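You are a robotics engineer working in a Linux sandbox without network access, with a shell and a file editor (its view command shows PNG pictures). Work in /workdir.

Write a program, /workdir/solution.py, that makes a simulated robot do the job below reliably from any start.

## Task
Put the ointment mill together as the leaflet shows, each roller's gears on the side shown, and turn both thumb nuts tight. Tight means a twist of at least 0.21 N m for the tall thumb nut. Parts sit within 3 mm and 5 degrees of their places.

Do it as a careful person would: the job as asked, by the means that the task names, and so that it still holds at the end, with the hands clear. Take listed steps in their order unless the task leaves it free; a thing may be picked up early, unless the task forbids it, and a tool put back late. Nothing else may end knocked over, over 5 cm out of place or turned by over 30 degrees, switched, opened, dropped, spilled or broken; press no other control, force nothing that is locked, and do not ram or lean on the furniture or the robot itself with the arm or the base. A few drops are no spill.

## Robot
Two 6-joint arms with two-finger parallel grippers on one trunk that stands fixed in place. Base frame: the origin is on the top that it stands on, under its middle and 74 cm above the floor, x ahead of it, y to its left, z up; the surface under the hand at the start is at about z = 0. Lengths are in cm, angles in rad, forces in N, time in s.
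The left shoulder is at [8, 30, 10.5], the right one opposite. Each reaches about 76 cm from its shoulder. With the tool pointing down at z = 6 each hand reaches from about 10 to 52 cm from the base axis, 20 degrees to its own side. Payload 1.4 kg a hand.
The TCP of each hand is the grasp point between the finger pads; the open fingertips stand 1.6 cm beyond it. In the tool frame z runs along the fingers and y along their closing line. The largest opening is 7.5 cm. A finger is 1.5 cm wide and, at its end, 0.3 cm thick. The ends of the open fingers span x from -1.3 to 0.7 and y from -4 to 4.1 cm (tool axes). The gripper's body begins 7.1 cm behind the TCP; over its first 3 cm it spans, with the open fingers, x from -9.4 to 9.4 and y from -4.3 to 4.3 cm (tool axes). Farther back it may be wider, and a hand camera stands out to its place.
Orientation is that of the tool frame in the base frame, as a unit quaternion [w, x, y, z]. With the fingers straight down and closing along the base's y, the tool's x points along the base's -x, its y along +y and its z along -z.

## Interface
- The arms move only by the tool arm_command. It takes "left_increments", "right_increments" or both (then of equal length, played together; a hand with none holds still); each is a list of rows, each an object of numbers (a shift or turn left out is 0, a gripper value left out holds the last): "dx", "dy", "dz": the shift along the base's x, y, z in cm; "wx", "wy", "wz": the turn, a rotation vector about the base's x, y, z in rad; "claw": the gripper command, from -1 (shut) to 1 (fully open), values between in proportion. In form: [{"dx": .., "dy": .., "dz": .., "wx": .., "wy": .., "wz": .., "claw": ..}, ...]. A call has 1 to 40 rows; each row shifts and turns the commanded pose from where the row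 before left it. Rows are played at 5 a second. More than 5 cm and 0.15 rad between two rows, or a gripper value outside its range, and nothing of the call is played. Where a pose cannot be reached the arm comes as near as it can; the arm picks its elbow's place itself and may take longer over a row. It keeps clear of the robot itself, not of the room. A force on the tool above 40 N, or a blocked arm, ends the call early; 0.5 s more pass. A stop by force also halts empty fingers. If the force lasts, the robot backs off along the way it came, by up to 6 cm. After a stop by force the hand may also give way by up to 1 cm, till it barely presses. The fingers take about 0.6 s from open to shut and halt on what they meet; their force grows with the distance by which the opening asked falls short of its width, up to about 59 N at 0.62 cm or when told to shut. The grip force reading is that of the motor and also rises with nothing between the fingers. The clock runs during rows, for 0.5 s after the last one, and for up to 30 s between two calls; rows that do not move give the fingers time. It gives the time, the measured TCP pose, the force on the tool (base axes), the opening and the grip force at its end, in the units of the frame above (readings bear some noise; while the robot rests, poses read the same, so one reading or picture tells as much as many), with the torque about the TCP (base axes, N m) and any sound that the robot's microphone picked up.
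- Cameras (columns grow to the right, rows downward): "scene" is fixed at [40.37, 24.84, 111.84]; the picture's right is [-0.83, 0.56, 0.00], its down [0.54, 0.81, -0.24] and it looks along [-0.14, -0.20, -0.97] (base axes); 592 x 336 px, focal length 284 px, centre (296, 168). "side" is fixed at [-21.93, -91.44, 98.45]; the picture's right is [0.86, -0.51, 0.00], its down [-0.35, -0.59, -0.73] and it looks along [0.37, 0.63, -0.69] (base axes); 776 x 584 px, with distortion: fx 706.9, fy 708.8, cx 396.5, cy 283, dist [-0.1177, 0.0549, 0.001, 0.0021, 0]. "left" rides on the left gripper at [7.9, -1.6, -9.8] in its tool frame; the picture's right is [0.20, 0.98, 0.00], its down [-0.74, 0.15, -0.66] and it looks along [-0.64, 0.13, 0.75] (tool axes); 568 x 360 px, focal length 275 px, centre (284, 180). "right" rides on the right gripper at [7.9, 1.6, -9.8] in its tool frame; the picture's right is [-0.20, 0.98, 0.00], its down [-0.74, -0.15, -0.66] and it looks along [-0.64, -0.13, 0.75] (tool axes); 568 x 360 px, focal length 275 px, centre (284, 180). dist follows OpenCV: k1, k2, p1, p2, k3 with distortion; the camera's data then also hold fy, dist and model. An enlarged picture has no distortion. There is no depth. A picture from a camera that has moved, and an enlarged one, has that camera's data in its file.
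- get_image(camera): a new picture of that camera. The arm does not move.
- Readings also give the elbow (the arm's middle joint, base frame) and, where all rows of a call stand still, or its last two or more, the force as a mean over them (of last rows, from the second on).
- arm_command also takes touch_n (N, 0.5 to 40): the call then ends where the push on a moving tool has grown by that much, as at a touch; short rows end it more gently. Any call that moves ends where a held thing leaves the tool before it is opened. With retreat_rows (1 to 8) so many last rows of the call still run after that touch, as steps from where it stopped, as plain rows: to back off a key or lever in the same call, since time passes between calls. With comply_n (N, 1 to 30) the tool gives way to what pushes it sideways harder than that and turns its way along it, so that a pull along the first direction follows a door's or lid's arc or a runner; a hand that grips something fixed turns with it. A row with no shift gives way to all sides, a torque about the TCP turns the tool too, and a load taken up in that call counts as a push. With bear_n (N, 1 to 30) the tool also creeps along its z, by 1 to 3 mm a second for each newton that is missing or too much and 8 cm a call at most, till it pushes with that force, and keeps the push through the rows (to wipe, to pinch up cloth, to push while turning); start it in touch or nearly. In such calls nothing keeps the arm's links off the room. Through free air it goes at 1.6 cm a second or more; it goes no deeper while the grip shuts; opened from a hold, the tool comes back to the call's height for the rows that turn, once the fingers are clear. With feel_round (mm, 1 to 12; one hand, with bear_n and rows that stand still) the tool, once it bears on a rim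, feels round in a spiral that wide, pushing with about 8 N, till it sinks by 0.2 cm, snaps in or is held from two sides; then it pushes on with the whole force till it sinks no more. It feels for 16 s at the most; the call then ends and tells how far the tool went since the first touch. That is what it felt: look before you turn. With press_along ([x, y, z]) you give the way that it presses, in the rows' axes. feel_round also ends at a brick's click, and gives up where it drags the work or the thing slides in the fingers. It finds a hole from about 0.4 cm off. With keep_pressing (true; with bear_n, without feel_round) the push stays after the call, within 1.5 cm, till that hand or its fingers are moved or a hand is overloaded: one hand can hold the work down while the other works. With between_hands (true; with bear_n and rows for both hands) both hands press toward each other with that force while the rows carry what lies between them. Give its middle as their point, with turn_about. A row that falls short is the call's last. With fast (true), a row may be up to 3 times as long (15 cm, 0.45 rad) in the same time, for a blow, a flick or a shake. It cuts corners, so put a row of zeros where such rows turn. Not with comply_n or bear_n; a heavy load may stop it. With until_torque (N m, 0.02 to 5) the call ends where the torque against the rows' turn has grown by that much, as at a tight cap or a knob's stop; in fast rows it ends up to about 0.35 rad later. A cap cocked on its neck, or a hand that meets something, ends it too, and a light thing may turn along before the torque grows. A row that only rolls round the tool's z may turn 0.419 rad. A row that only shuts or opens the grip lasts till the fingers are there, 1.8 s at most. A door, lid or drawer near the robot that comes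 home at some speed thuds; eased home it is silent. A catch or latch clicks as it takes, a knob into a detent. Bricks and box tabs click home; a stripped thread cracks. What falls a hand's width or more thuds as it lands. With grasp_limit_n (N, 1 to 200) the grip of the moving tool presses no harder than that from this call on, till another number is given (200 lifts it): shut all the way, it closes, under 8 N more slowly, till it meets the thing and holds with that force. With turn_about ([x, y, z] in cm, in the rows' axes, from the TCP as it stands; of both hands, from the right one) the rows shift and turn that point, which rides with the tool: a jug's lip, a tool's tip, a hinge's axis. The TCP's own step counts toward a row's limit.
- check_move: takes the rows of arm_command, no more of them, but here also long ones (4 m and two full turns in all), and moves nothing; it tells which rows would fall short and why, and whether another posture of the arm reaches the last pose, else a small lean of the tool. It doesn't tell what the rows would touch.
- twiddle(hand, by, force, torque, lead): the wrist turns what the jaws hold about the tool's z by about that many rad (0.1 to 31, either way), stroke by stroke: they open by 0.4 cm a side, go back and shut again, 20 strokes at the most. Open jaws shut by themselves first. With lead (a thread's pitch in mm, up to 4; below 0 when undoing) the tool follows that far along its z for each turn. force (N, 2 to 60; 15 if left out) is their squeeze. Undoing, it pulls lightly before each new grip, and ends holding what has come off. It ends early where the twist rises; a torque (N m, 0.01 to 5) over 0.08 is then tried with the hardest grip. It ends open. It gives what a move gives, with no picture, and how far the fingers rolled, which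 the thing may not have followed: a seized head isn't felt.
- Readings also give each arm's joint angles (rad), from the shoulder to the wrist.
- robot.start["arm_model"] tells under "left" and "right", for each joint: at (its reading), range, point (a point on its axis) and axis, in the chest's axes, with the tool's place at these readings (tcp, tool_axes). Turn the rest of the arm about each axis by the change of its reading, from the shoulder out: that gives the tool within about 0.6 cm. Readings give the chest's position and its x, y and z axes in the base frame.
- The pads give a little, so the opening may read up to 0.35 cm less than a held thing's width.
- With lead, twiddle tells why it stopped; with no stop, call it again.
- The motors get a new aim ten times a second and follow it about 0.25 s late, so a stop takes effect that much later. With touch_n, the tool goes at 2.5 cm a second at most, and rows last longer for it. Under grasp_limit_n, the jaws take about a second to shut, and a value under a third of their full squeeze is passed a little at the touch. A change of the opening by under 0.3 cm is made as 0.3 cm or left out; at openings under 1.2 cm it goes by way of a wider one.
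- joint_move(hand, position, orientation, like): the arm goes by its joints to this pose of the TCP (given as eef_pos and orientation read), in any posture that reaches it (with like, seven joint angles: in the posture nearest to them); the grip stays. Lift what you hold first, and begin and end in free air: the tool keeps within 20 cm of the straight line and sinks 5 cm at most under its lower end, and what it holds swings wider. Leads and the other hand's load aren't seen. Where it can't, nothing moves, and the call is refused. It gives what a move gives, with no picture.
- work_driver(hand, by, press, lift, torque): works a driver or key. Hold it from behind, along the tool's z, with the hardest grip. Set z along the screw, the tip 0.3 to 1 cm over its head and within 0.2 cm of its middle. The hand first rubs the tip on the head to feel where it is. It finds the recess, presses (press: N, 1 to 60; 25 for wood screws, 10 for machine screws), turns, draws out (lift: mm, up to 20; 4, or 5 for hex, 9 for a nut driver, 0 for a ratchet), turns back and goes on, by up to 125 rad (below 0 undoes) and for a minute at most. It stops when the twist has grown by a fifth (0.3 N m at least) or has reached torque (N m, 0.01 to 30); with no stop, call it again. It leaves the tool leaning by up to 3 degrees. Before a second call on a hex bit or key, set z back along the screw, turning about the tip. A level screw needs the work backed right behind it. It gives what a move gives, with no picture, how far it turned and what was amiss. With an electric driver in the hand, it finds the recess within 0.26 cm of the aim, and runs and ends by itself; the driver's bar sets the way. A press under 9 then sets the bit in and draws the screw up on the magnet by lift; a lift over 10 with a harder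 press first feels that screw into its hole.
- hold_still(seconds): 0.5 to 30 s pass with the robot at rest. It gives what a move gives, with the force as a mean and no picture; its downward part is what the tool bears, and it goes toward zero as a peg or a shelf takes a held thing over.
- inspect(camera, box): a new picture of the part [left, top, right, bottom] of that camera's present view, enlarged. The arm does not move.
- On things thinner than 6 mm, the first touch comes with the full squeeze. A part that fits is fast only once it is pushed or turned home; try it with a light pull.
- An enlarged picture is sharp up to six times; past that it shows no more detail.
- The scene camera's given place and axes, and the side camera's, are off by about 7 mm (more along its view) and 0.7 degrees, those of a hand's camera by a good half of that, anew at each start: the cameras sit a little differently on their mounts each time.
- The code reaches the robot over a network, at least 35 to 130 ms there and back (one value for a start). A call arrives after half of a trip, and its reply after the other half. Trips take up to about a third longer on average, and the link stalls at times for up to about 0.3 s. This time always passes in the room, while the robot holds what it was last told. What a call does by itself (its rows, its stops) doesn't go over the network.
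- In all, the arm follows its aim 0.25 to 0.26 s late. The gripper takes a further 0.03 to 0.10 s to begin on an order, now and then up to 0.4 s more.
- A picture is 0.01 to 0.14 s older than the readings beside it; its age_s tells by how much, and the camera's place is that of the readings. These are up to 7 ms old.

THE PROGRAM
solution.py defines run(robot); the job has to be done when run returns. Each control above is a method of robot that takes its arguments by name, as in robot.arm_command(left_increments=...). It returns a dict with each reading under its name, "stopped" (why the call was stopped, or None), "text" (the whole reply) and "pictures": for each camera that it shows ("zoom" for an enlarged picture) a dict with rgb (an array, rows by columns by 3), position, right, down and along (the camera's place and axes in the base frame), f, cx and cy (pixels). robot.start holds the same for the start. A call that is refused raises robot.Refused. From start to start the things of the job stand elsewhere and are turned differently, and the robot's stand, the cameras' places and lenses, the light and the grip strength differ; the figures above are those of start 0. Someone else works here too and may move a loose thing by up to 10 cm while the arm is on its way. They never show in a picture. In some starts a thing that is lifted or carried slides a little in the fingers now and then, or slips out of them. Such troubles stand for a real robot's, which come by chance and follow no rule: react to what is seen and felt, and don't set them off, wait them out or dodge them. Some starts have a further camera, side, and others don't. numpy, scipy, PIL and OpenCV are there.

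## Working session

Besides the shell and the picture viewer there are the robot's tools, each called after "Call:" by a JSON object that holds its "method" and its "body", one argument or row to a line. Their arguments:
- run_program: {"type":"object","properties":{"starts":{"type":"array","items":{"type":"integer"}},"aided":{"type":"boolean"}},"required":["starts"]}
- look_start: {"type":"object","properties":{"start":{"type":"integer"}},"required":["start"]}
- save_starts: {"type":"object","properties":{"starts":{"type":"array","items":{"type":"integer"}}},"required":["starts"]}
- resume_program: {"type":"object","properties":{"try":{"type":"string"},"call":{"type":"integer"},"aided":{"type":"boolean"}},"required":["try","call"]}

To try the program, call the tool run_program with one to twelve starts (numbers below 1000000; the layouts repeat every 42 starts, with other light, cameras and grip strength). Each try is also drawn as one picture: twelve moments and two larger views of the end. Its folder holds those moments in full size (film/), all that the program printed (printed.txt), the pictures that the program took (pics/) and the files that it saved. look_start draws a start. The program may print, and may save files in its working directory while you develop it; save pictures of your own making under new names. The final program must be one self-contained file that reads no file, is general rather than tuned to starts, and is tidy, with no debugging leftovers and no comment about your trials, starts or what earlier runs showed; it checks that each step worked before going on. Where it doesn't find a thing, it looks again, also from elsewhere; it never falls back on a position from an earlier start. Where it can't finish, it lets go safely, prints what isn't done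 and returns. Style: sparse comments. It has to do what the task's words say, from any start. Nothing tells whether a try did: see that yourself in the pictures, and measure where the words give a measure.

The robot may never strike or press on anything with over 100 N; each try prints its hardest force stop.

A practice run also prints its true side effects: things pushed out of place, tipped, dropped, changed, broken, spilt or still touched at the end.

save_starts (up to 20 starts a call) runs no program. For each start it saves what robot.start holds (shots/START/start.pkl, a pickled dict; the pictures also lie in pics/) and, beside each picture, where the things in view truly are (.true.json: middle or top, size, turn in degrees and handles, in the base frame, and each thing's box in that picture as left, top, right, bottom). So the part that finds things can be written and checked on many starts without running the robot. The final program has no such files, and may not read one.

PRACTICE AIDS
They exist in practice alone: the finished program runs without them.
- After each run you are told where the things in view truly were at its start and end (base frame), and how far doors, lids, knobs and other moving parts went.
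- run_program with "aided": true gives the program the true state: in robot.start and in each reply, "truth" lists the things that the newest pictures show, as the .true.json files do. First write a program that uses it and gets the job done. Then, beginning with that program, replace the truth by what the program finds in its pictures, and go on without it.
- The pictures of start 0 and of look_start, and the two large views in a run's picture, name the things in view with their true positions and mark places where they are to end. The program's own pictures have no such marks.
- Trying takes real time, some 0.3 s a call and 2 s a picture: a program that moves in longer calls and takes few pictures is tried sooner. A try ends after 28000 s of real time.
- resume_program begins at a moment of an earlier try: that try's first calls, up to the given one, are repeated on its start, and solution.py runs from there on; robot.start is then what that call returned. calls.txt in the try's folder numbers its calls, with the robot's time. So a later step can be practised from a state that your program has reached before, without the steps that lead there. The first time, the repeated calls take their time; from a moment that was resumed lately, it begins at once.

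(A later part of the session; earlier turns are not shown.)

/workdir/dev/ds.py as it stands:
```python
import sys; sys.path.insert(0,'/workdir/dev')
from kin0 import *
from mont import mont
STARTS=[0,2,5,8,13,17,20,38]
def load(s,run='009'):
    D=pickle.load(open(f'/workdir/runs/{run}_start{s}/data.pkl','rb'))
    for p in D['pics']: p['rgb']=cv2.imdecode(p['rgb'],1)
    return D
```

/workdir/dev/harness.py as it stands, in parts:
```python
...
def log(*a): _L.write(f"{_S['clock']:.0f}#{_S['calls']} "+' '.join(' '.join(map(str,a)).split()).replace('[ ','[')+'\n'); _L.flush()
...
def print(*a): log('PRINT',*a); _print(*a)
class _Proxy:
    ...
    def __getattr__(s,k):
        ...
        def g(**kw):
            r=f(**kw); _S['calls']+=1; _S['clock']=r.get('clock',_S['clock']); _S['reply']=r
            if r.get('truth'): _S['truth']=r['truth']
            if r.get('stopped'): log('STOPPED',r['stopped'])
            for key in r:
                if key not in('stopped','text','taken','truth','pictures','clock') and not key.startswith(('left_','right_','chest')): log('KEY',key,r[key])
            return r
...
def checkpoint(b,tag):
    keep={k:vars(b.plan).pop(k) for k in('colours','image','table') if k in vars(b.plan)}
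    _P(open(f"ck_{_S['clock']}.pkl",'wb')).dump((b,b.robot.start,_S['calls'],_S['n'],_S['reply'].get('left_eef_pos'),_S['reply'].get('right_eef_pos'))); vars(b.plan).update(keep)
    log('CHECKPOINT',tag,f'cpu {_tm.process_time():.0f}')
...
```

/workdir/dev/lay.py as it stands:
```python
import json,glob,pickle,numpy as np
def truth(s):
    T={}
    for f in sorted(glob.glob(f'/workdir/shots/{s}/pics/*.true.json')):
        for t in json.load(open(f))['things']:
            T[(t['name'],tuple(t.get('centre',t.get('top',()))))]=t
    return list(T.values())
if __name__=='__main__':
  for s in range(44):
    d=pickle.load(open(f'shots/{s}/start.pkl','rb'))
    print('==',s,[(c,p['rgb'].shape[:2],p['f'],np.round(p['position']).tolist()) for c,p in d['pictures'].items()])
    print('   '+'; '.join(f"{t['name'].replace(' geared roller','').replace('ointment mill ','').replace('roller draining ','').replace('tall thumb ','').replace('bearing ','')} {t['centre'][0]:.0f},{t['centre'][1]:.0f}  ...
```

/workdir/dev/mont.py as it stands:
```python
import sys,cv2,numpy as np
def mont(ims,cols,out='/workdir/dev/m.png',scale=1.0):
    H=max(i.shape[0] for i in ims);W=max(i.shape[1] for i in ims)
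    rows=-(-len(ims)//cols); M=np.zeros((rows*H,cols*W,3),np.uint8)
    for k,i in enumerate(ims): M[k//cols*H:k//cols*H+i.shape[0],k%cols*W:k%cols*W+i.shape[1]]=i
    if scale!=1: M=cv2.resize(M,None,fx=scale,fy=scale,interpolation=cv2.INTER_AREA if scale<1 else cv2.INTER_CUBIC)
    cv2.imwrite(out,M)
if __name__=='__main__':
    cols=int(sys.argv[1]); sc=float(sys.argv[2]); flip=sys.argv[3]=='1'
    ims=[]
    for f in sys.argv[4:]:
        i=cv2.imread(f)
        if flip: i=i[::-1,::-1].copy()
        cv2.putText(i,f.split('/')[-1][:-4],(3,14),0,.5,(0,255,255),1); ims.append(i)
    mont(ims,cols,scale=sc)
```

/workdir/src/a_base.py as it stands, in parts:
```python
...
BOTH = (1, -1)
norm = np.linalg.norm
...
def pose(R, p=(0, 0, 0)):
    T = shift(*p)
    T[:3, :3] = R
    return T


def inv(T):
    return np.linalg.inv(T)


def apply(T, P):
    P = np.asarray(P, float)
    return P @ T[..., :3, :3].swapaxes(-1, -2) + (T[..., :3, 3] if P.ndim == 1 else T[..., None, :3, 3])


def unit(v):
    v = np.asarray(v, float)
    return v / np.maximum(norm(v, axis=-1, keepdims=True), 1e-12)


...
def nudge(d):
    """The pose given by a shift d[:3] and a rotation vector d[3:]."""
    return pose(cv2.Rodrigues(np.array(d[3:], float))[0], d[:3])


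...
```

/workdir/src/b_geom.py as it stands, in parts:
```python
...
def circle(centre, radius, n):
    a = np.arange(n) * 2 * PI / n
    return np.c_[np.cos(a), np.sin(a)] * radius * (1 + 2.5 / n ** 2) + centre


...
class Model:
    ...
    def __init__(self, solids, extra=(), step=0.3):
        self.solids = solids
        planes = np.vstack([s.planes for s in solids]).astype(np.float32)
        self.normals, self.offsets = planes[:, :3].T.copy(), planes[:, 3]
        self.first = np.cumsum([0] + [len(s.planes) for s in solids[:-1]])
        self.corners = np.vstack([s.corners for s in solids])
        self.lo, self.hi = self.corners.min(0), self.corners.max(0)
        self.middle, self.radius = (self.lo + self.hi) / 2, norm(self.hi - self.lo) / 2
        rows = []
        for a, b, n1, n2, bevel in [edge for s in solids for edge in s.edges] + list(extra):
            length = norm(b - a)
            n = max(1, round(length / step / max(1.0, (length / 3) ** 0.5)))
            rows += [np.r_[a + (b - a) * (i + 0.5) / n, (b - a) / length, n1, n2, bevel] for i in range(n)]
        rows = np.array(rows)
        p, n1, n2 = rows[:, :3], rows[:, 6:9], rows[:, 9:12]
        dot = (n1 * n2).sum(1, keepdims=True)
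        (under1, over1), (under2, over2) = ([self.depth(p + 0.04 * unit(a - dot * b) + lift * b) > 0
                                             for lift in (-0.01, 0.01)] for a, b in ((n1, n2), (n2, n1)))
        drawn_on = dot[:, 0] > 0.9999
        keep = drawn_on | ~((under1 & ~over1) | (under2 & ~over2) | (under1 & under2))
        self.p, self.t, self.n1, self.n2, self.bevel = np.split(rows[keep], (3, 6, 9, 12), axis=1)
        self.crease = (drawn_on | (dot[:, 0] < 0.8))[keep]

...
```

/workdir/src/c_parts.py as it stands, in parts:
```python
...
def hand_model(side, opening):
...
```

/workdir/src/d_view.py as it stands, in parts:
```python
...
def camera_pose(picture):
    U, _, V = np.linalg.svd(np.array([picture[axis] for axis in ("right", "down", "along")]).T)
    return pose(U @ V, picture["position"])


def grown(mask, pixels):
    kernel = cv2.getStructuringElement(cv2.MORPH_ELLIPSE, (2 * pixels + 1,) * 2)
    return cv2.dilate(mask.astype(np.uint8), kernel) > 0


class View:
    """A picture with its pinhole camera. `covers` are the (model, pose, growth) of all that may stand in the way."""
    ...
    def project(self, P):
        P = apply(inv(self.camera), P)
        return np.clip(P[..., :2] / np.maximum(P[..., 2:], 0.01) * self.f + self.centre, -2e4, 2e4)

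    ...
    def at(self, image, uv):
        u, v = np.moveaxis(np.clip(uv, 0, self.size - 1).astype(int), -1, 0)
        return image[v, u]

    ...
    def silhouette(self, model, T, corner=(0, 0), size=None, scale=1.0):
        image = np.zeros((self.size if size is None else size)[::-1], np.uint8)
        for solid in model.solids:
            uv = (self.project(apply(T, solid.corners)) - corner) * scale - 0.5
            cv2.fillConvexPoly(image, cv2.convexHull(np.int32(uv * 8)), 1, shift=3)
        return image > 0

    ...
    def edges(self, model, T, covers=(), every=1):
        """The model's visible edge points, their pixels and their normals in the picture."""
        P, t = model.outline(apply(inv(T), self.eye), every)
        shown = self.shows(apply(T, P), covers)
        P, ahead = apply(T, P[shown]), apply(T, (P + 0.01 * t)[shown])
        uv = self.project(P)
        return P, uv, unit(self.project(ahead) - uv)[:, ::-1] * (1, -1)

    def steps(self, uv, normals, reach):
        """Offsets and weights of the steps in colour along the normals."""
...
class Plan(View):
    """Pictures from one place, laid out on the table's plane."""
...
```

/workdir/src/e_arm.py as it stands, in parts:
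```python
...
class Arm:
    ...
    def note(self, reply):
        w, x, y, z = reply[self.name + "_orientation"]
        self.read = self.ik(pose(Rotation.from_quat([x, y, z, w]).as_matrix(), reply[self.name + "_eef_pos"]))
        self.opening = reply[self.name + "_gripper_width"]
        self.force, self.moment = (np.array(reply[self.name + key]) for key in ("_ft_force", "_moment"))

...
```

Call:
{"method": "run_program", "body": {
  "starts": [0,13,20,38],
  "aided": true
}}

```text
start 0: the program ran to its end; ended at 183 s after 71 calls; force stops 0; side effects: none; picture: runs/014_start0/film.png
truly, at the start (base frame, cm): drip pan middle [16.4, -15.5, 0.9], turned -34.0 degrees; outlet chute middle [37.1, -18.9, 3.3], turned -88.0 degrees; feed hopper middle [23.8, -33.2, 1.9], turned -1.0 degrees; bearing bar middle [20.6, -42.8, 1.8], turned -80.0 degrees; bearing bar middle [47.3, -28.2, 1.8], turned -123.0 degrees; red geared roller middle [33.9, 33.5, 3.9], turned -19.0 degrees; yellow geared roller middle [35.5, 40.9, 3.9], turned -19.0 degrees; green geared roller middle [30.6, 26.7, 3.9], turned -19.0 degrees; tall thumb nut middle [50.8, 27.9, 1.5], turned -26.0 degrees; tall thumb nut middle [61.8, 36.4, 1.5], turned -127.0 degrees; roller draining rack middle [33.9, 36.1, 2.3], turned -19.0 degrees; ointment mill frame middle [30.4, 5.0, 7.2], turned -90.0 degrees; leaflet middle [65.1, 9.1, 13.3], turned -89.0 degrees; batch label box middle [69.9, -53.0, 2.5], turned -102.0 degrees
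truly, at the end (base frame, cm): drip pan middle [16.4, -15.5, 0.9], turned -34.0 degrees; outlet chute middle [37.1, -18.9, 3.3], turned -88.0 degrees; feed hopper middle [23.8, -33.2, 1.9], turned -1.0 degrees; bearing bar middle [20.6, -42.8, 1.8], turned -80.0 degrees; bearing bar middle [47.3, -28.2, 1.8], turned -123.0 degrees; red geared roller middle [33.9, 33.5, 3.9], turned -19.0 degrees; yellow geared roller middle [35.5, 40.9, 3.9], turned -19.0 degrees; green geared roller middle [30.6, 26.7, 3.9], turned -19.0 degrees; tall thumb nut middle [50.8, 27.9, 1.5], turned -26.0 degrees; tall thumb nut middle [61.8, 36.4, 1.5], turned -127.0 degrees

start 13: the program ran to its end; ended at 186 s after 76 calls; force stops 0; side effects: none; picture: runs/014_start13/film.png
truly, at the start (base frame, cm): drip pan middle [38.5, -10.4, 0.9], turned 25.0 degrees; outlet chute middle [42.1, 23.7, 3.3], turned 79.0 degrees; feed hopper middle [21.5, -8.2, 1.9], turned -54.0 degrees; bearing bar middle [54.9, -21.5, 1.8], turned 99.0 degrees; bearing bar middle [23.7, -28.8, 1.8], turned 54.0 degrees; red geared roller middle [26.6, 30.9, 3.9], turned 3.0 degrees; yellow geared roller middle [25.4, 38.4, 3.9], turned 3.0 degrees; green geared roller middle [26.1, 23.4, 3.9], turned 3.0 degrees; tall thumb nut middle [24.9, 51.4, 1.5], turned 163.0 degrees; tall thumb nut middle [39.2, 51.0, 1.5], turned -61.0 degrees; roller draining rack middle [25.6, 33.3, 2.3], turned 3.0 degrees; ointment mill frame middle [25.4, 10.0, 7.2], turned -90.0 degrees; leaflet middle [61.0, 7.4, 13.3], turned -90.0 degrees; batch label box middle [64.9, -48.0, 2.5], turned -102.0 degrees
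truly, at the end (base frame, cm): drip pan middle [38.5, -10.4, 0.9], turned 25.0 degrees; outlet chute middle [42.1, 23.7, 3.3], turned 79.0 degrees; feed hopper middle [21.5, -8.2, 1.9], turned -54.0 degrees; bearing bar middle [54.9, -21.5, 1.8], turned 99.0 degrees; bearing bar middle [23.7, -28.8, 1.8], turned 54.0 degrees; red geared roller middle [26.6, 30.9, 3.9], turned 3.0 degrees; yellow geared roller middle [25.4, 38.4, 3.9], turned 3.0 degrees; green geared roller middle [26.1, 23.4, 3.9], turned 3.0 degrees; tall thumb nut middle [24.9, 51.4, 1.5], turned 163.0 degrees; tall thumb nut middle [39.2, 51.0, 1.5], turned -61.0 degrees; roller draining rack middle [25.6, 33.3, 2.3], turned 3.0 degrees

start 20: the program ran to its end; ended at 145 s after 64 calls; force stops 0; side effects: none; picture: runs/014_start20/film.png
truly, at the start (base frame, cm): drip pan middle [37.5, -12.6, 0.9], turned 175.0 degrees; outlet chute middle [59.9, -19.3, 3.3], turned 104.0 degrees; feed hopper middle [18.1, -11.1, 1.9], turned -175.0 degrees; bearing bar middle [29.4, -36.2, 1.8], turned 144.0 degrees; bearing bar middle [40.3, -31.6, 1.8], turned -173.0 degrees; red geared roller middle [25.5, 39.0, 3.9], turned -1.0 degrees; yellow geared roller middle [24.7, 46.5, 3.9], turned -1.0 degrees; green geared roller middle [24.5, 31.5, 3.9], turned -1.0 degrees; tall thumb nut middle [27.9, 23.0, 1.5], turned 2.0 degrees; tall thumb nut middle [40.5, 27.6, 1.5], turned 10.0 degrees; leaflet middle [58.2, 17.9, 13.3], turned -98.0 degrees; roller draining rack middle [24.6, 41.5, 2.3], turned -1.0 degrees; ointment mill frame middle [30.4, 10.0, 7.2], turned -90.0 degrees; batch label box middle [69.9, -48.0, 2.5], turned -102.0 degrees
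truly, at the end (base frame, cm): drip pan middle [37.5, -12.6, 0.9], turned 175.0 degrees; outlet chute middle [59.9, -19.3, 3.3], turned 104.0 degrees; feed hopper middle [18.1, -11.1, 1.9], turned -175.0 degrees; bearing bar middle [29.4, -36.2, 1.8], turned 144.0 degrees; bearing bar middle [40.3, -31.6, 1.8], turned -173.0 degrees; red geared roller middle [25.5, 39.0, 3.9], turned -1.0 degrees; yellow geared roller middle [24.7, 46.5, 3.9], turned -1.0 degrees; green geared roller middle [24.5, 31.5, 3.9], turned -1.0 degrees; tall thumb nut middle [27.9, 23.0, 1.5], turned 2.0 degrees; tall thumb nut middle [40.5, 27.6, 1.5], turned 10.0 degrees; roller draining rack middle [24.6, 41.5, 2.3], turned -1.0 degrees

start 38: the program ran to its end; ended at 212 s after 82 calls; force stops 0; side effects: none; picture: runs/014_start38/film.png
truly, at the start (base frame, cm): drip pan middle [25.7, -6.0, 0.9], turned -43.0 degrees; outlet chute middle [48.7, 19.8, 3.3], turned 86.0 degrees; feed hopper middle [46.0, -24.9, 1.9], turned 143.0 degrees; bearing bar middle [20.4, -22.1, 1.8], turned -1.0 degrees; bearing bar middle [58.4, -20.9, 1.8], turned -153.0 degrees; red geared roller middle [37.8, 41.6, 3.9], turned 1.0 degrees; yellow geared roller middle [36.8, 49.1, 3.9], turned 1.0 degrees; green geared roller middle [37.0, 34.1, 3.9], turned 1.0 degrees; tall thumb nut middle [51.5, 31.4, 1.5], turned 77.0 degrees; tall thumb nut middle [10.1, 48.6, 1.5], turned -143.0 degrees; roller draining rack middle [36.9, 44.0, 2.3], turned 1.0 degrees; batch label box middle [69.9, -43.0, 2.5], turned -102.0 degrees; ointment mill frame middle [30.4, 15.0, 7.2], turned -90.0 degrees
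truly, at the end (base frame, cm): drip pan middle [25.7, -6.0, 0.9], turned -43.0 degrees; outlet chute middle [48.7, 19.8, 3.3], turned 86.0 degrees; feed hopper middle [46.0, -24.9, 1.9], turned 143.0 degrees; bearing bar middle [20.4, -22.1, 1.8], turned -1.0 degrees; bearing bar middle [58.4, -20.9, 1.8], turned -153.0 degrees; red geared roller middle [37.8, 41.6, 3.9], turned 1.0 degrees; yellow geared roller middle [36.8, 49.1, 3.9], turned 1.0 degrees; green geared roller middle [37.0, 34.1, 3.9], turned 1.0 degrees; tall thumb nut middle [51.5, 31.4, 1.5], turned 77.0 degrees; tall thumb nut middle [10.1, 48.6, 1.5], turned -143.0 degrees
```

```bash
cd /workdir; cut -c1-420 runs/014_start13/log.txt; grep -hE 'identify|calib|frame\[|END' runs/014_start{0,20,38}/log.txt | cut -c1-420
```

```text
10#3 KEY left joints allow a turn about the tool's z of [2.094, -2.094]
10#3 follow l 29 [-4.6 52.9 25.5] err [-0.14 0.11 0.4 ] [-1 -5 -8 -6 7 2] w 7.5
18#5 KEY right joints allow a turn about the tool's z of [2.094, -2.094]
18#5 follow r 29 [-4.4 -52.7 25.1] err [0.04 0.12 -0.02] [3 -4 3 1 -6 -2] w 7.5
18#7 KEY 2.30 times; it has an f, cx and cy of its own
18#8 KEY 2.30 times; it has an f, cx and cy of its own
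18#9 KEY 2.30 times; it has an f, cx and cy of its own
18#10 KEY 2.29 times; it has an f, cx and cy of its own
18#11 KEY 2.29 times; it has an f, cx and cy of its own
18#12 KEY 2.29 times; it has an f, cx and cy of its own
18#12 identify v1 3s missing ['rack', 'red roller'] frame[-0.7 0.2]0 leaflet[-1.5 -0.9]1 yellow[0.6 0.5]-0 green[40.9 48.6]19 drip pan[-0.6 0.3]7 chute[-1. 0.1]0 hopper[-0.7 0.2]0 bearing bar[-0.6 0.3]-0 bearing bar[-0.8 0.4]-0 thumb nut[-1. -0.1]17 thumb nut[-1.1 -0. ]-29 other thing@[-1.2 -27.4]90 other thing@[28.2 44.2]3 other thing@[30.4 21.3]0 other thing@[32.9 23.2]76 other thing@[34.4 24. ]90 other thing@[34.1
29#13 KEY left joints allow a turn about the tool's z of [2.094, -2.094]
29#13 follow l 28 [39.4 33.2 27.1] err [0.1 -0.1 0.21] [1 -2 -4 -4 -8 6] w 7.5
36#15 KEY right joints allow a turn about the tool's z of [2.094, -2.094]
36#15 follow r 28 [39.4 -33.3 27.4] err [0.12 0.08 0.46] [-2 -2 -14 -1 8 -7] w 7.5
37#17 KEY 2.30 times; it has an f, cx and cy of its own
37#18 KEY 2.30 times; it has an f, cx and cy of its own
37#19 KEY 2.29 times; it has an f, cx and cy of its own
37#20 KEY 2.29 times; it has an f, cx and cy of its own
37#21 KEY 2.29 times; it has an f, cx and cy of its own
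37#22 KEY 2.29 times; it has an f, cx and cy of its own
37#22 identify v2 2s missing [] frame[-0.7 0.2]0 leaflet[-1.5 -0.9]1 rack[-0.9 0.1]-0 red g[-0.9 0.1]-0 yellow[-0.9 0.1]-0 green[-0.9 0.1]-0 drip pan[-0.6 0.3]6 chute[-1. 0.1]0 hopper[-0.7 0.2]0 bearing bar[-0.6 0.3]-0 bearing bar[-0.8 0.4]-0 thumb nut[-1. -0.1]17 thumb nut[-1.1 -0. ]-29 other thing@[-1.2 -27.4]90 other thing@[65.5 -49.5]79 other thing@[63.6 70.2]30
47#23 KEY right joints allow a turn about the tool's z of [2.269, -2.094]
47#23 follow r 28 [-4.5 -52.6 25.2] err [-0.08 0.16 0.12] [-2 -5 -1 2 -5 -1] w 7.5
55#25 KEY left joints allow a turn about the tool's z of [0.0, -4.363]
55#25 follow l 30 [17.7 10.1 24.3] err [-0. 0.09 0.04] [3 -13 6 -9 -6 1] w 7.5
56#27 fit v3 frame q80 n789 [-0.18 0.26 0.36] [-10 7 -18]
65#28 KEY left joints allow a turn about the tool's z of [3.84, -1.047]
69#29 KEY left joints allow a turn about the tool's z of [4.538, -0.175]
69#29 follow l 29 [18.7 15.2 25.2] err [0. 0.12 -0.04] [4 -7 4 -3 4 -6] w 7.5
70#31 fit v4 frame q87 n914 [-0.01 0.07 -0.19] [-1 16 -3]
74#32 KEY left joints allow a turn about the tool's z of [3.84, -0.524]
74#32 follow l 13 [24.7 8.3 22.1] err [0.28 -0.15 0.09] [1 2 -2 -10 1 5] w 7.5
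76#34 fit v5 frame q83 n810 [0.07 -0.06 -0.06] [-10 -15 -6]
84#35 KEY left joints allow a turn about the tool's z of [1.047, -3.665]
84#35 follow l 19 [21.5 18.6 22.9] err [-0.02 -0.16 0.26] [-5 -6 -4 -9 2 13] w 7.5
85#37 fit v6 frame q83 n893 [-0.03 -0. -0.03] [1 -3 4]
91#38 KEY left joints allow a turn about the tool's z of [3.491, -1.047]
91#38 follow l 15 [15.4 13.4 22. ] err [-0.11 0.06 -0.25] [0 -1 9 0 -2 -3] w 7.5
92#40 fit v7 frame q86 n847 [-0.02 0.22 0.21] [-7 1 -25]
96#41 KEY left joints allow a turn about the tool's z of [3.142, -1.396]
96#41 follow l 10 [18.6 14.8 24.8] err [0.08 0.11 -0.06] [2 6 -5 7 7 -1] w 7.5
97#43 fit v8 frame q88 n810 [0.16 0.05 0.04] [-7 -3 -18]
102#44 KEY left joints allow a turn about the tool's z of [4.189, -0.175]
102#44 follow l 9 [25. 13.1 25. ] err [0.2 -0.1 0.16] [2 6 -6 -7 -3 -17] w 7.5
103#46 fit v9 frame q80 n908 [0.02 -0.21 -0.05] [-4 -2 17]
112#47 KEY left joints allow a turn about the tool's z of [2.269, -2.094]
112#47 follow l 35 [-4.5 52.2 24.8] err [0.14 -0.12 0.15] [-7 -4 -3 6 8 8] w 7.5
122#49 KEY right joints allow a turn about the tool's z of [0.175, -4.014]
123#50 KEY right joints allow a turn about the tool's z of [0.175, -4.014]
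123#50 follow r 39 [24.2 2.9 26.8] err [0.02 0.11 0.67] [3 -10 -10 -9 -3 -3] w 7.5
124#52 fit v10 frame q82 n828 [-0.18 0.14 0.22] [7 1 -16]
128#53 KEY right joints allow a turn about the tool's z of [0.873, -3.316]
128#53 follow r 9 [27.9 -1.9 25.2] err [-0.31 -0.19 0.07] [1 -12 7 10 -11 -12] w 7.5
129#55 fit v11 frame q80 n979 [0.07 0.06 -0.44] [-11 2 9]
138#56 KEY right joints allow a turn about the tool's z of [3.84, -0.349]
139#57 KEY right joints allow a turn about the tool's z of [3.84, -0.349]
139#57 follow r 22 [21.5 1.3 21.4] err [-0.04 0.19 -0.23] [2 4 5 -9 0 1] w 7.5
140#59 fit v12 frame q83 n817 [0.07 -0.26 0.31] [16 0 17]
150#60 KEY right joints allow a turn about the tool's z of [0.524, -3.84]
151#61 KEY right joints allow a turn about the tool's z of [0.349, -3.84]
151#61 follow r 24 [21.2 0.6 22.4] err [0.03 0.17 0.07] [5 1 1 -11 -4 2] w 7.5
152#63 fit v13 frame q83 n1031 [0.01 -0.02 0.01] [2 -6 -5]
157#64 KEY right joints allow a turn about the tool's z of [1.571, -2.618]
157#64 follow r 14 [19.2 -3. 21.6] err [-0.25 -0.02 0.12] [5 -5 1 3 1 -10] w 7.5
158#66 fit v14 frame q88 n898 [-0.03 0.14 0.27] [3 4 10]
164#67 KEY right joints allow a turn about the tool's z of [2.793, -1.396]
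164#67 follow r 13 [20.4 -2. 23.1] err [-0.22 0. -0.14] [1 -1 1 2 12 -12] w 7.5
165#69 fit v15 frame q82 n946 [-0.21 -0.06 0.05] [-3 0 -18]
173#70 KEY right joints allow a turn about the tool's z of [0.873, -3.491]
173#70 follow r 17 [21.8 0.3 25.8] err [0.1 -0.1 -0.22] [-1 -3 7 -5 -8 11] w 7.5
174#72 fit v16 frame q84 n1031 [0.1 -0.03 0.02] [2 -3 -4]
174#72 calib [14. 1. 11. 6. 8. 9.] [-0.22 -0. 0.15 -2.39 3.64 4.45]
174#72 calib [-21. 16. 4. 13. 21. 47.] [0.13 -0.52 -0.25 -4.83 1.11 -0.94]
174#72 frame[0.2 -0. ]0 leaflet[-0.6 -1.1]1 rack[0. -0.]-0 red g[0.1 -0. ]-0 yellow[-0. -0.1]-0 green[0. -0.1]-0 drip pan[0.4 0.1]6 chute[-0.1 -0.1]0 hopper[0.2 0. ]0 bearing bar[0.3 0.1]-0 bearing bar[0.1 0.3]-0 thumb nut[-0. -0.3]17 thumb nut[-0.1 -0.2]-29 other thing@[-0.3 -27.5]90 other thing@[66.4 -49.7]79 other thing@[64.6 70. ]30
183#73 KEY right joints allow a turn about the tool's z of [2.269, -2.094]
184#74 KEY right joints allow a turn about the tool's z of [2.094, -2.094]
184#74 follow r 39 [-4.8 -52.6 24.6] err [-0.1 -0.04 0.06] [0 7 -8 5 -3 1] w 7.5
186#76 CHECKPOINT calibrated cpu 14
186#76 END cpu 14 rss 176
18#15 identify v1 2s missing [] frame[-0.9 0.8]-0 leaflet[-0.9 0.9]-0 rack[-1.3 0.9]2 red g[-1.1 0.9]2 yellow[-1.4 0.9]2 green[-0.9 0.8]2 drip pan[-1.4 0.3]-0 chute[-0.9 0.9]-0 hopper[-1. 0.8]0 bearing bar[-0.9 0.9]-0 bearing bar[-0.9 0.9]0 thumb nut[-0.9 0.9]26 thumb nut[-0.9 0.9]37 other thing@[69.4 -55.4]79 other thing@[70. -48.3]83
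170#67 calib [28. 9. 2. -26. -29. -51.] [-0.22 0.09 0.18 1.24 -0.16 2.11]
170#67 calib [-4. 15. -10. -36. 18. 13.] [-0.02 0.14 0.17 -7.57 -4.91 -4.25]
170#67 frame[1.3 0.2]0 leaflet[1.2 0.3]-0 rack[0.8 0.3]2 red g[1. 0.3]2 yellow[0.7 0.3]2 green[1.3 0.1]2 drip pan[0.7 -0.3]-0 chute[1.3 0.3]-0 hopper[1.2 0.2]0 bearing bar[1.2 0.3]-0 bearing bar[1.3 0.3]0 thumb nut[1.2 0.3]26 thumb nut[1.3 0.3]37 other thing@[71.6 -56. ]79 other thing@[72.1 -48.9]83
183#71 CHECKPOINT calibrated cpu 11
183#71 END cpu 11 rss 181
18#12 identify v1 2s missing [] frame[-1. -0.6]-0 leaflet[-0.2 -1. ]1 rack[-0.9 -0.6]-0 red g[-0.9 -0.5]-0 yellow[-0.9 -0.5]-0 green[-1. -0.5]-0 drip pan[-1.1 -0.6]-0 chute[-1. -1.]-0 hopper[-1.3 -0.7]-1 bearing bar[-1.2 -1. ]0 bearing bar[-1.3 -1.1]-0 thumb nut[-1. -0.5]-2 thumb nut[-0.9 -0.5]-10 other thing@[69.4 -51.5]0 other thing@[72.9 18.1]83 other thing@[75.8 18.9]90
133#60 calib [-1. -4. 19. -17. -13. 18.] [-0.31 -0.17 0.58 1.16 1.23 2.59]
133#60 calib [-24. 6. 15. 25. 8. 6.] [-0.01 -0.13 -0.56 -1.46 0.77 0.44]
133#60 frame[0.1 -0.4]-1 leaflet[1. -0.8]1 rack[0.2 -0.4]-0 red g[0.2 -0.4]-0 yellow[0.2 -0.3]-0 green[0.2 -0.3]-0 drip pan[-0. -0.4]-0 chute[0.1 -0.8]-0 hopper[-0.2 -0.5]-1 bearing bar[-0.1 -0.8]0 bearing bar[-0.2 -0.9]-0 thumb nut[0.2 -0.3]-2 thumb nut[0.2 -0.4]-10 other thing@[70.5 -51.4]0 other thing@[74. 18.3]83 other thing@[76.9 19.1]90
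145#64 CHECKPOINT calibrated cpu 12
145#64 END cpu 12 rss 176
16#12 identify v1 2s missing ['thumb nut'] frame[-0.1 -0.7]1 leaflet@[66.3 8. ]-180 rack[-0.5 -0.5]1 red g[-0.4 -0.5]1 yellow[-0.6 -0.5]1 green[-0.3 -0.5]1 drip pan[0.5 -1. ]2 chute[0. -0.4]1 hopper[0.8 -0.9]1 bearing bar[0.5 -1.2]1 bearing bar[0.9 -0.6]1 thumb nut[-0.2 -0.3]13 other thing@[68.3 73.4]65 other thing@[72.7 -45.8]0
34#19 identify v2 1s missing ['thumb nut'] frame[-0.1 -0.7]1 leaflet@[66.3 8. ]-180 rack[-0.5 -0.5]1 red g[-0.4 -0.5]1 yellow[-0.6 -0.5]1 green[-0.3 -0.5]1 drip pan[0.5 -1. ]2 chute[0. -0.4]1 hopper[0.8 -0.9]1 bearing bar[0.5 -1.2]1 bearing bar[0.9 -0.6]1 thumb nut[-0.2 -0.3]13 other thing@[68.3 73.4]65 other thing@[72.7 -45.8]0
46#25 identify v3 2s missing ['thumb nut'] frame[-0.1 -0.7]1 leaflet@[66.3 8. ]-180 rack[-0.5 -0.5]1 red g[-0.4 -0.5]1 yellow[-0.6 -0.5]1 green[-0.3 -0.5]1 drip pan[0.5 -1. ]2 chute[0. -0.4]1 hopper[0.8 -0.9]1 bearing bar[0.5 -1.2]1 bearing bar[0.9 -0.6]1 thumb nut[-0.2 -0.3]13 other thing@[68.3 73.4]65 other thing@[72.7 -45.8]0
201#79 calib [6. 4. 1. 16. -15. -3.] [-0.45 0.12 -0.4 5.75 -3.05 0.16]
201#79 calib [-19. 28. 4. 45. -0. -3.] [0.07 -0.11 -1.08 -2.64 -9.89 -9.16]
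201#79 frame[-0. -0.1]-0 leaflet@[66.3 8.6]-180 rack[-0.5 0.2]1 red g[-0.4 0.2]1 yellow[-0.5 0.1]1 green[-0.2 0.1]1 drip pan[0.5 -0.4]2 chute[0.1 0.2]1 hopper[0.9 -0.3]1 bearing bar[0.6 -0.6]1 bearing bar[1. 0.]1 thumb nut[-0.1 0.3]13 other thing@[68.3 74. ]65 other thing@[72.7 -45.1]0
212#82 CHECKPOINT calibrated cpu 13
212#82 END cpu 13 rss 203
```

```bash
cd /workdir && sed -i "s/and not key.startswith(('left_','right_','chest'))/and not key.startswith(('left_','right_','chest')) and 'joints allow' not in key and 'times;' not in key/" dev/harness.py && cat > dev/lib.py <<'E'
import sys,time,glob,pickle; sys.path.insert(0,'/workdir/dev')
from ds import load,STARTS,mont
from lay import truth
for f in sorted(glob.glob('/workdir/src/*.py')): exec(compile(open(f).read(),f,'exec'))
np.set_printoptions(precision=2,suppress=True,linewidth=180)
def dots(view,model,T,covers=(),k=1,im=None,good=(0,255,0)):
    if im is None: im=((cv2.resize(view.rgb[...,::-1],None,fx=k,fy=k,interpolation=cv2.INTER_CUBIC)/255)**.6*255).astype(np.uint8)
    P,uv,n=view.edges(model,T,covers)
    o,w=view.steps(uv,n,3); ok=((abs(o)<1.2)&(w>.3)).any(1)
    for q,g in zip(uv,ok): cv2.circle(im,tuple(int(v) for v in (q*k-.5)*16),14,good if g else (0,0,255),-1,cv2.LINE_AA,4)
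    return im
def toolpose(r,h):
    w,x,y,z=r[h+'_orientation']; return pose(Rotation.from_quat([x,y,z,w]).as_matrix(),r[h+'_eef_pos'])
def loadplan(f):
    eye,png,seen,col=pickle.load(open(f,'rb')); p=Plan(eye); p.rgb=cv2.imdecode(png,1); p.seen=np.unpackbits(seen)[:p.seen.size].reshape(p.seen.shape)>0; p.table_colour=col; return p
E
python3 - <<'E'
exec(open('dev/lib.py').read())
D=load(0,'010'); ims=[]
for p in D['pics']:
    if p['tag']==('clawz','left'):
        v=View(p['rgb'],inv(toolpose(p['state'],'left'))@camera_pose(p),p['f'],(p['cx'],p['cy'])); w=p['state']['left_gripper_width']; print(w)
        ims.append(dots(v,hand_model(1,w)[1],np.eye(4),k=1.4)[::-1,::-1])
ims.append(cv2.resize(cv2.imread('runs/014_start38/v003.jpg')[200:,:630],None,fx=1.25,fy=1.25))
mont(ims,2)
E
```

```text
7.5
3.8
1.09
```

View /workdir/dev/m.png

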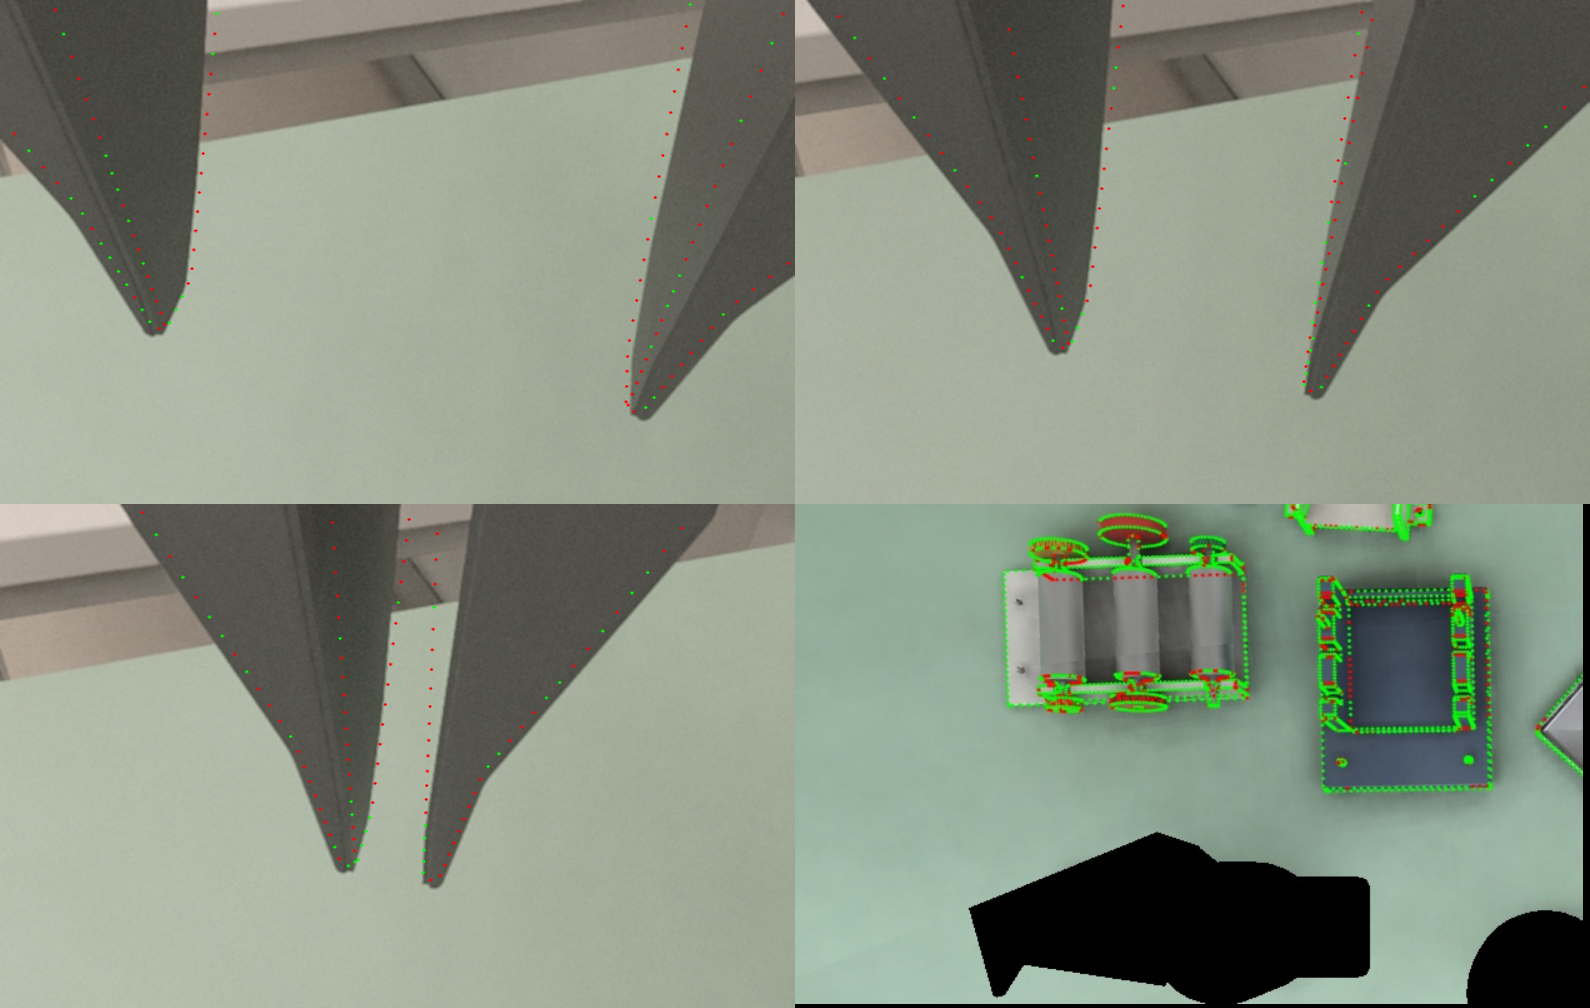

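```bash
cd /workdir && sed -i 's/for lift in (-0.01, 0.01)\]/for lift in (-0.004, 0.004)]/' src/b_geom.py && cat > dev/t4.py <<'E'
exec(open('/workdir/dev/lib.py').read())
from scipy.sparse import lil_matrix
data=[]; G={}
def add(p,X,w,key,n):
    v=View(p['rgb'],X,p['f'],(p['cx'],p['cy'])); g=cv2.GaussianBlur(p['rgb'].astype(np.float32),(0,0),.6); L=g.mean(2)
    green=(g[...,1]>g[...,0]+4)&(g[...,1]>g[...,2]+4)&(L>95)
    fin=np.median(L[v.silhouette(hand_model(1,w)[1],np.eye(4))])
    if green.mean()<.1: return
    thr=(fin+np.median(L[green]))/2; U=cv2.resize(L,None,fx=4,fy=4,interpolation=cv2.INTER_CUBIC)
    C=np.vstack([c[:,0] for c in cv2.findContours(np.uint8(U<thr),cv2.RETR_LIST,cv2.CHAIN_APPROX_NONE)[0]]); C=(C+.5)/4
    k=v.at(grown(green,2),C)&(C>3).all(1)&(C<v.size-3).all(1); C=C[k]
    for s in BOTH:
        a,b=v.project(np.array([(.3,s*w/2,1.6),(0,s*(w/2+.5),-2.6)])); l=norm(b-a); d=(b-a)/l; t=(C-a)@d; o=abs((C-a)@[d[1],-d[0]])
        c=C[(t>-l*.3)&(t<l*.8)&(o<l*.3+t*.3)]
        if len(c)>n: data.append((v,w,c[np.linspace(0,len(c)-1,n).astype(int)],G.setdefault(key,len(G))))
for s in (0,28):
    for p in load(s,'010')['pics']:
        if p['tag'][0]=='clawz': h=p['tag'][1]; add(p,inv(toolpose(p['state'],h))@camera_pose(p),p['state'][h+'_gripper_width'],(s,h),100)
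for s in range(60):
    d=pickle.load(open(f'/workdir/shots/{s}/start.pkl','rb'))
    for h in('left','right'): add(d['pictures'][h],inv(toolpose(d,h))@camera_pose(d['pictures'][h]),d[h+'_gripper_width'],(s,h),50)
print(len(data),len(G))
names='zt xf xb0 t0 zk xb1 y1 t1 xb2 y2 t2'.split(); p0=np.array([1.6,.6,-.55,.28,-1.2,-2.95,.1,.7,-5.1,.3,1.8]); n=len(p0)
def res(x):
    zt,xf,xb0,t0,zk,xb1,y1,t1,xb2,y2,t2=x[:n]; sec=((zt,xb0,0,t0),(zk,xb1,y1,t1),(-3.7,xb2,y2,t2)); out=[]
    B=[np.array([(xx,y,z) for z,b,i,t in pair for xx in(b,xf) for y in(i,t)]) for pair in zip(sec,sec[1:])]
    for v,w,c,g in data:
        T=nudge(x[n+6*g:n+6*g+6]); best=np.full(len(c),1e3)
        for s in BOTH:
            for b in B:
                uv=v.project(apply(T,(b+(0,w/2,0))*(1,s,1))); H=uv[cv2.convexHull(np.float32(uv),returnPoints=False)[:,0]]; e=unit(np.roll(H,-1,0)-H); nn=e[:,::-1]*(1,-1)
                best=np.minimum(best,(c@nn.T-(H*nn).sum(1)).max(1))
        out.append(best)
    return out
x=np.r_[p0,np.zeros(6*len(G))]; sp=np.r_[[.3]*n,[.3,.3,.3,.006,.006,.006]*len(G)]
for sc in (12,8,5,3,2,1.5,1,.7,.7,.7):
    r=res(x); J=[]
    for k in range(n+6):
        y=x.copy()
        if k<n: y[k]+=1e-4
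        else: y[k::6]+=1e-4
        J.append([(a-b)/1e-4 for a,b in zip(res(y),r)])
    H=np.diag(sp**-2.); g_=H@(np.r_[p0,np.zeros(6*len(G))]-x)
    for i,(v,w,c,g) in enumerate(data):
        Ji=np.array([j[i] for j in J]).T; W=1/(1+(r[i]/sc)**2)**2/sc**2/4; ix=np.r_[:n,n+6*g:n+6*g+6]; H[np.ix_(ix,ix)]+=Ji.T*W@Ji; g_[ix]-=Ji.T*W@r[i]
    x+=np.linalg.solve(H,g_)
print(dict(zip(names,x[:n].round(3).tolist())),np.sqrt(np.diag(np.linalg.inv(H)))[:n],np.median(abs(np.concatenate(r))))
m=x[n:].reshape(-1,6); print(m.mean(0),m.std(0)); print([(k,m[G[k]][:3]) for k in G if k[0] in(0,13,20,38)])
E
python3 dev/t4.py
```

```text
243 118
{'zt': 1.462, 'xf': 0.581, 'xb0': -0.533, 't0': 0.272, 'zk': -1.189, 'xb1': -2.859, 'y1': 0.017, 't1': 0.749, 'xb2': -5.1, 'y2': 0.298, 't2': 1.781} [0.03 0.03 0.03 0.   0.03 0.05 0.01 0.01 0.3  0.3  0.02] 0.18942447949999064
[ 0.    0.04 -0.    0.    0.   -0.  ] [0.27 0.23 0.29 0.   0.   0.  ]
[((0, 'left'), array([ 0.26, -0.03, -0.07])), ((0, 'right'), array([ 0.28,  0.19, -0.01])), ((13, 'left'), array([0.21, 0.09, 0.05])), ((13, 'right'), array([-0.34, -0.13, -0.13])), ((20, 'left'), array([ 0.33,  0.15, -0.61])), ((20, 'right'), array([-0.33, -0.09,  0.32])), ((38, 'left'), array([ 0.1 ,  0.3 , -0.06])), ((38, 'right'), array([-0.57,  0.  ,  0.42]))]
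```

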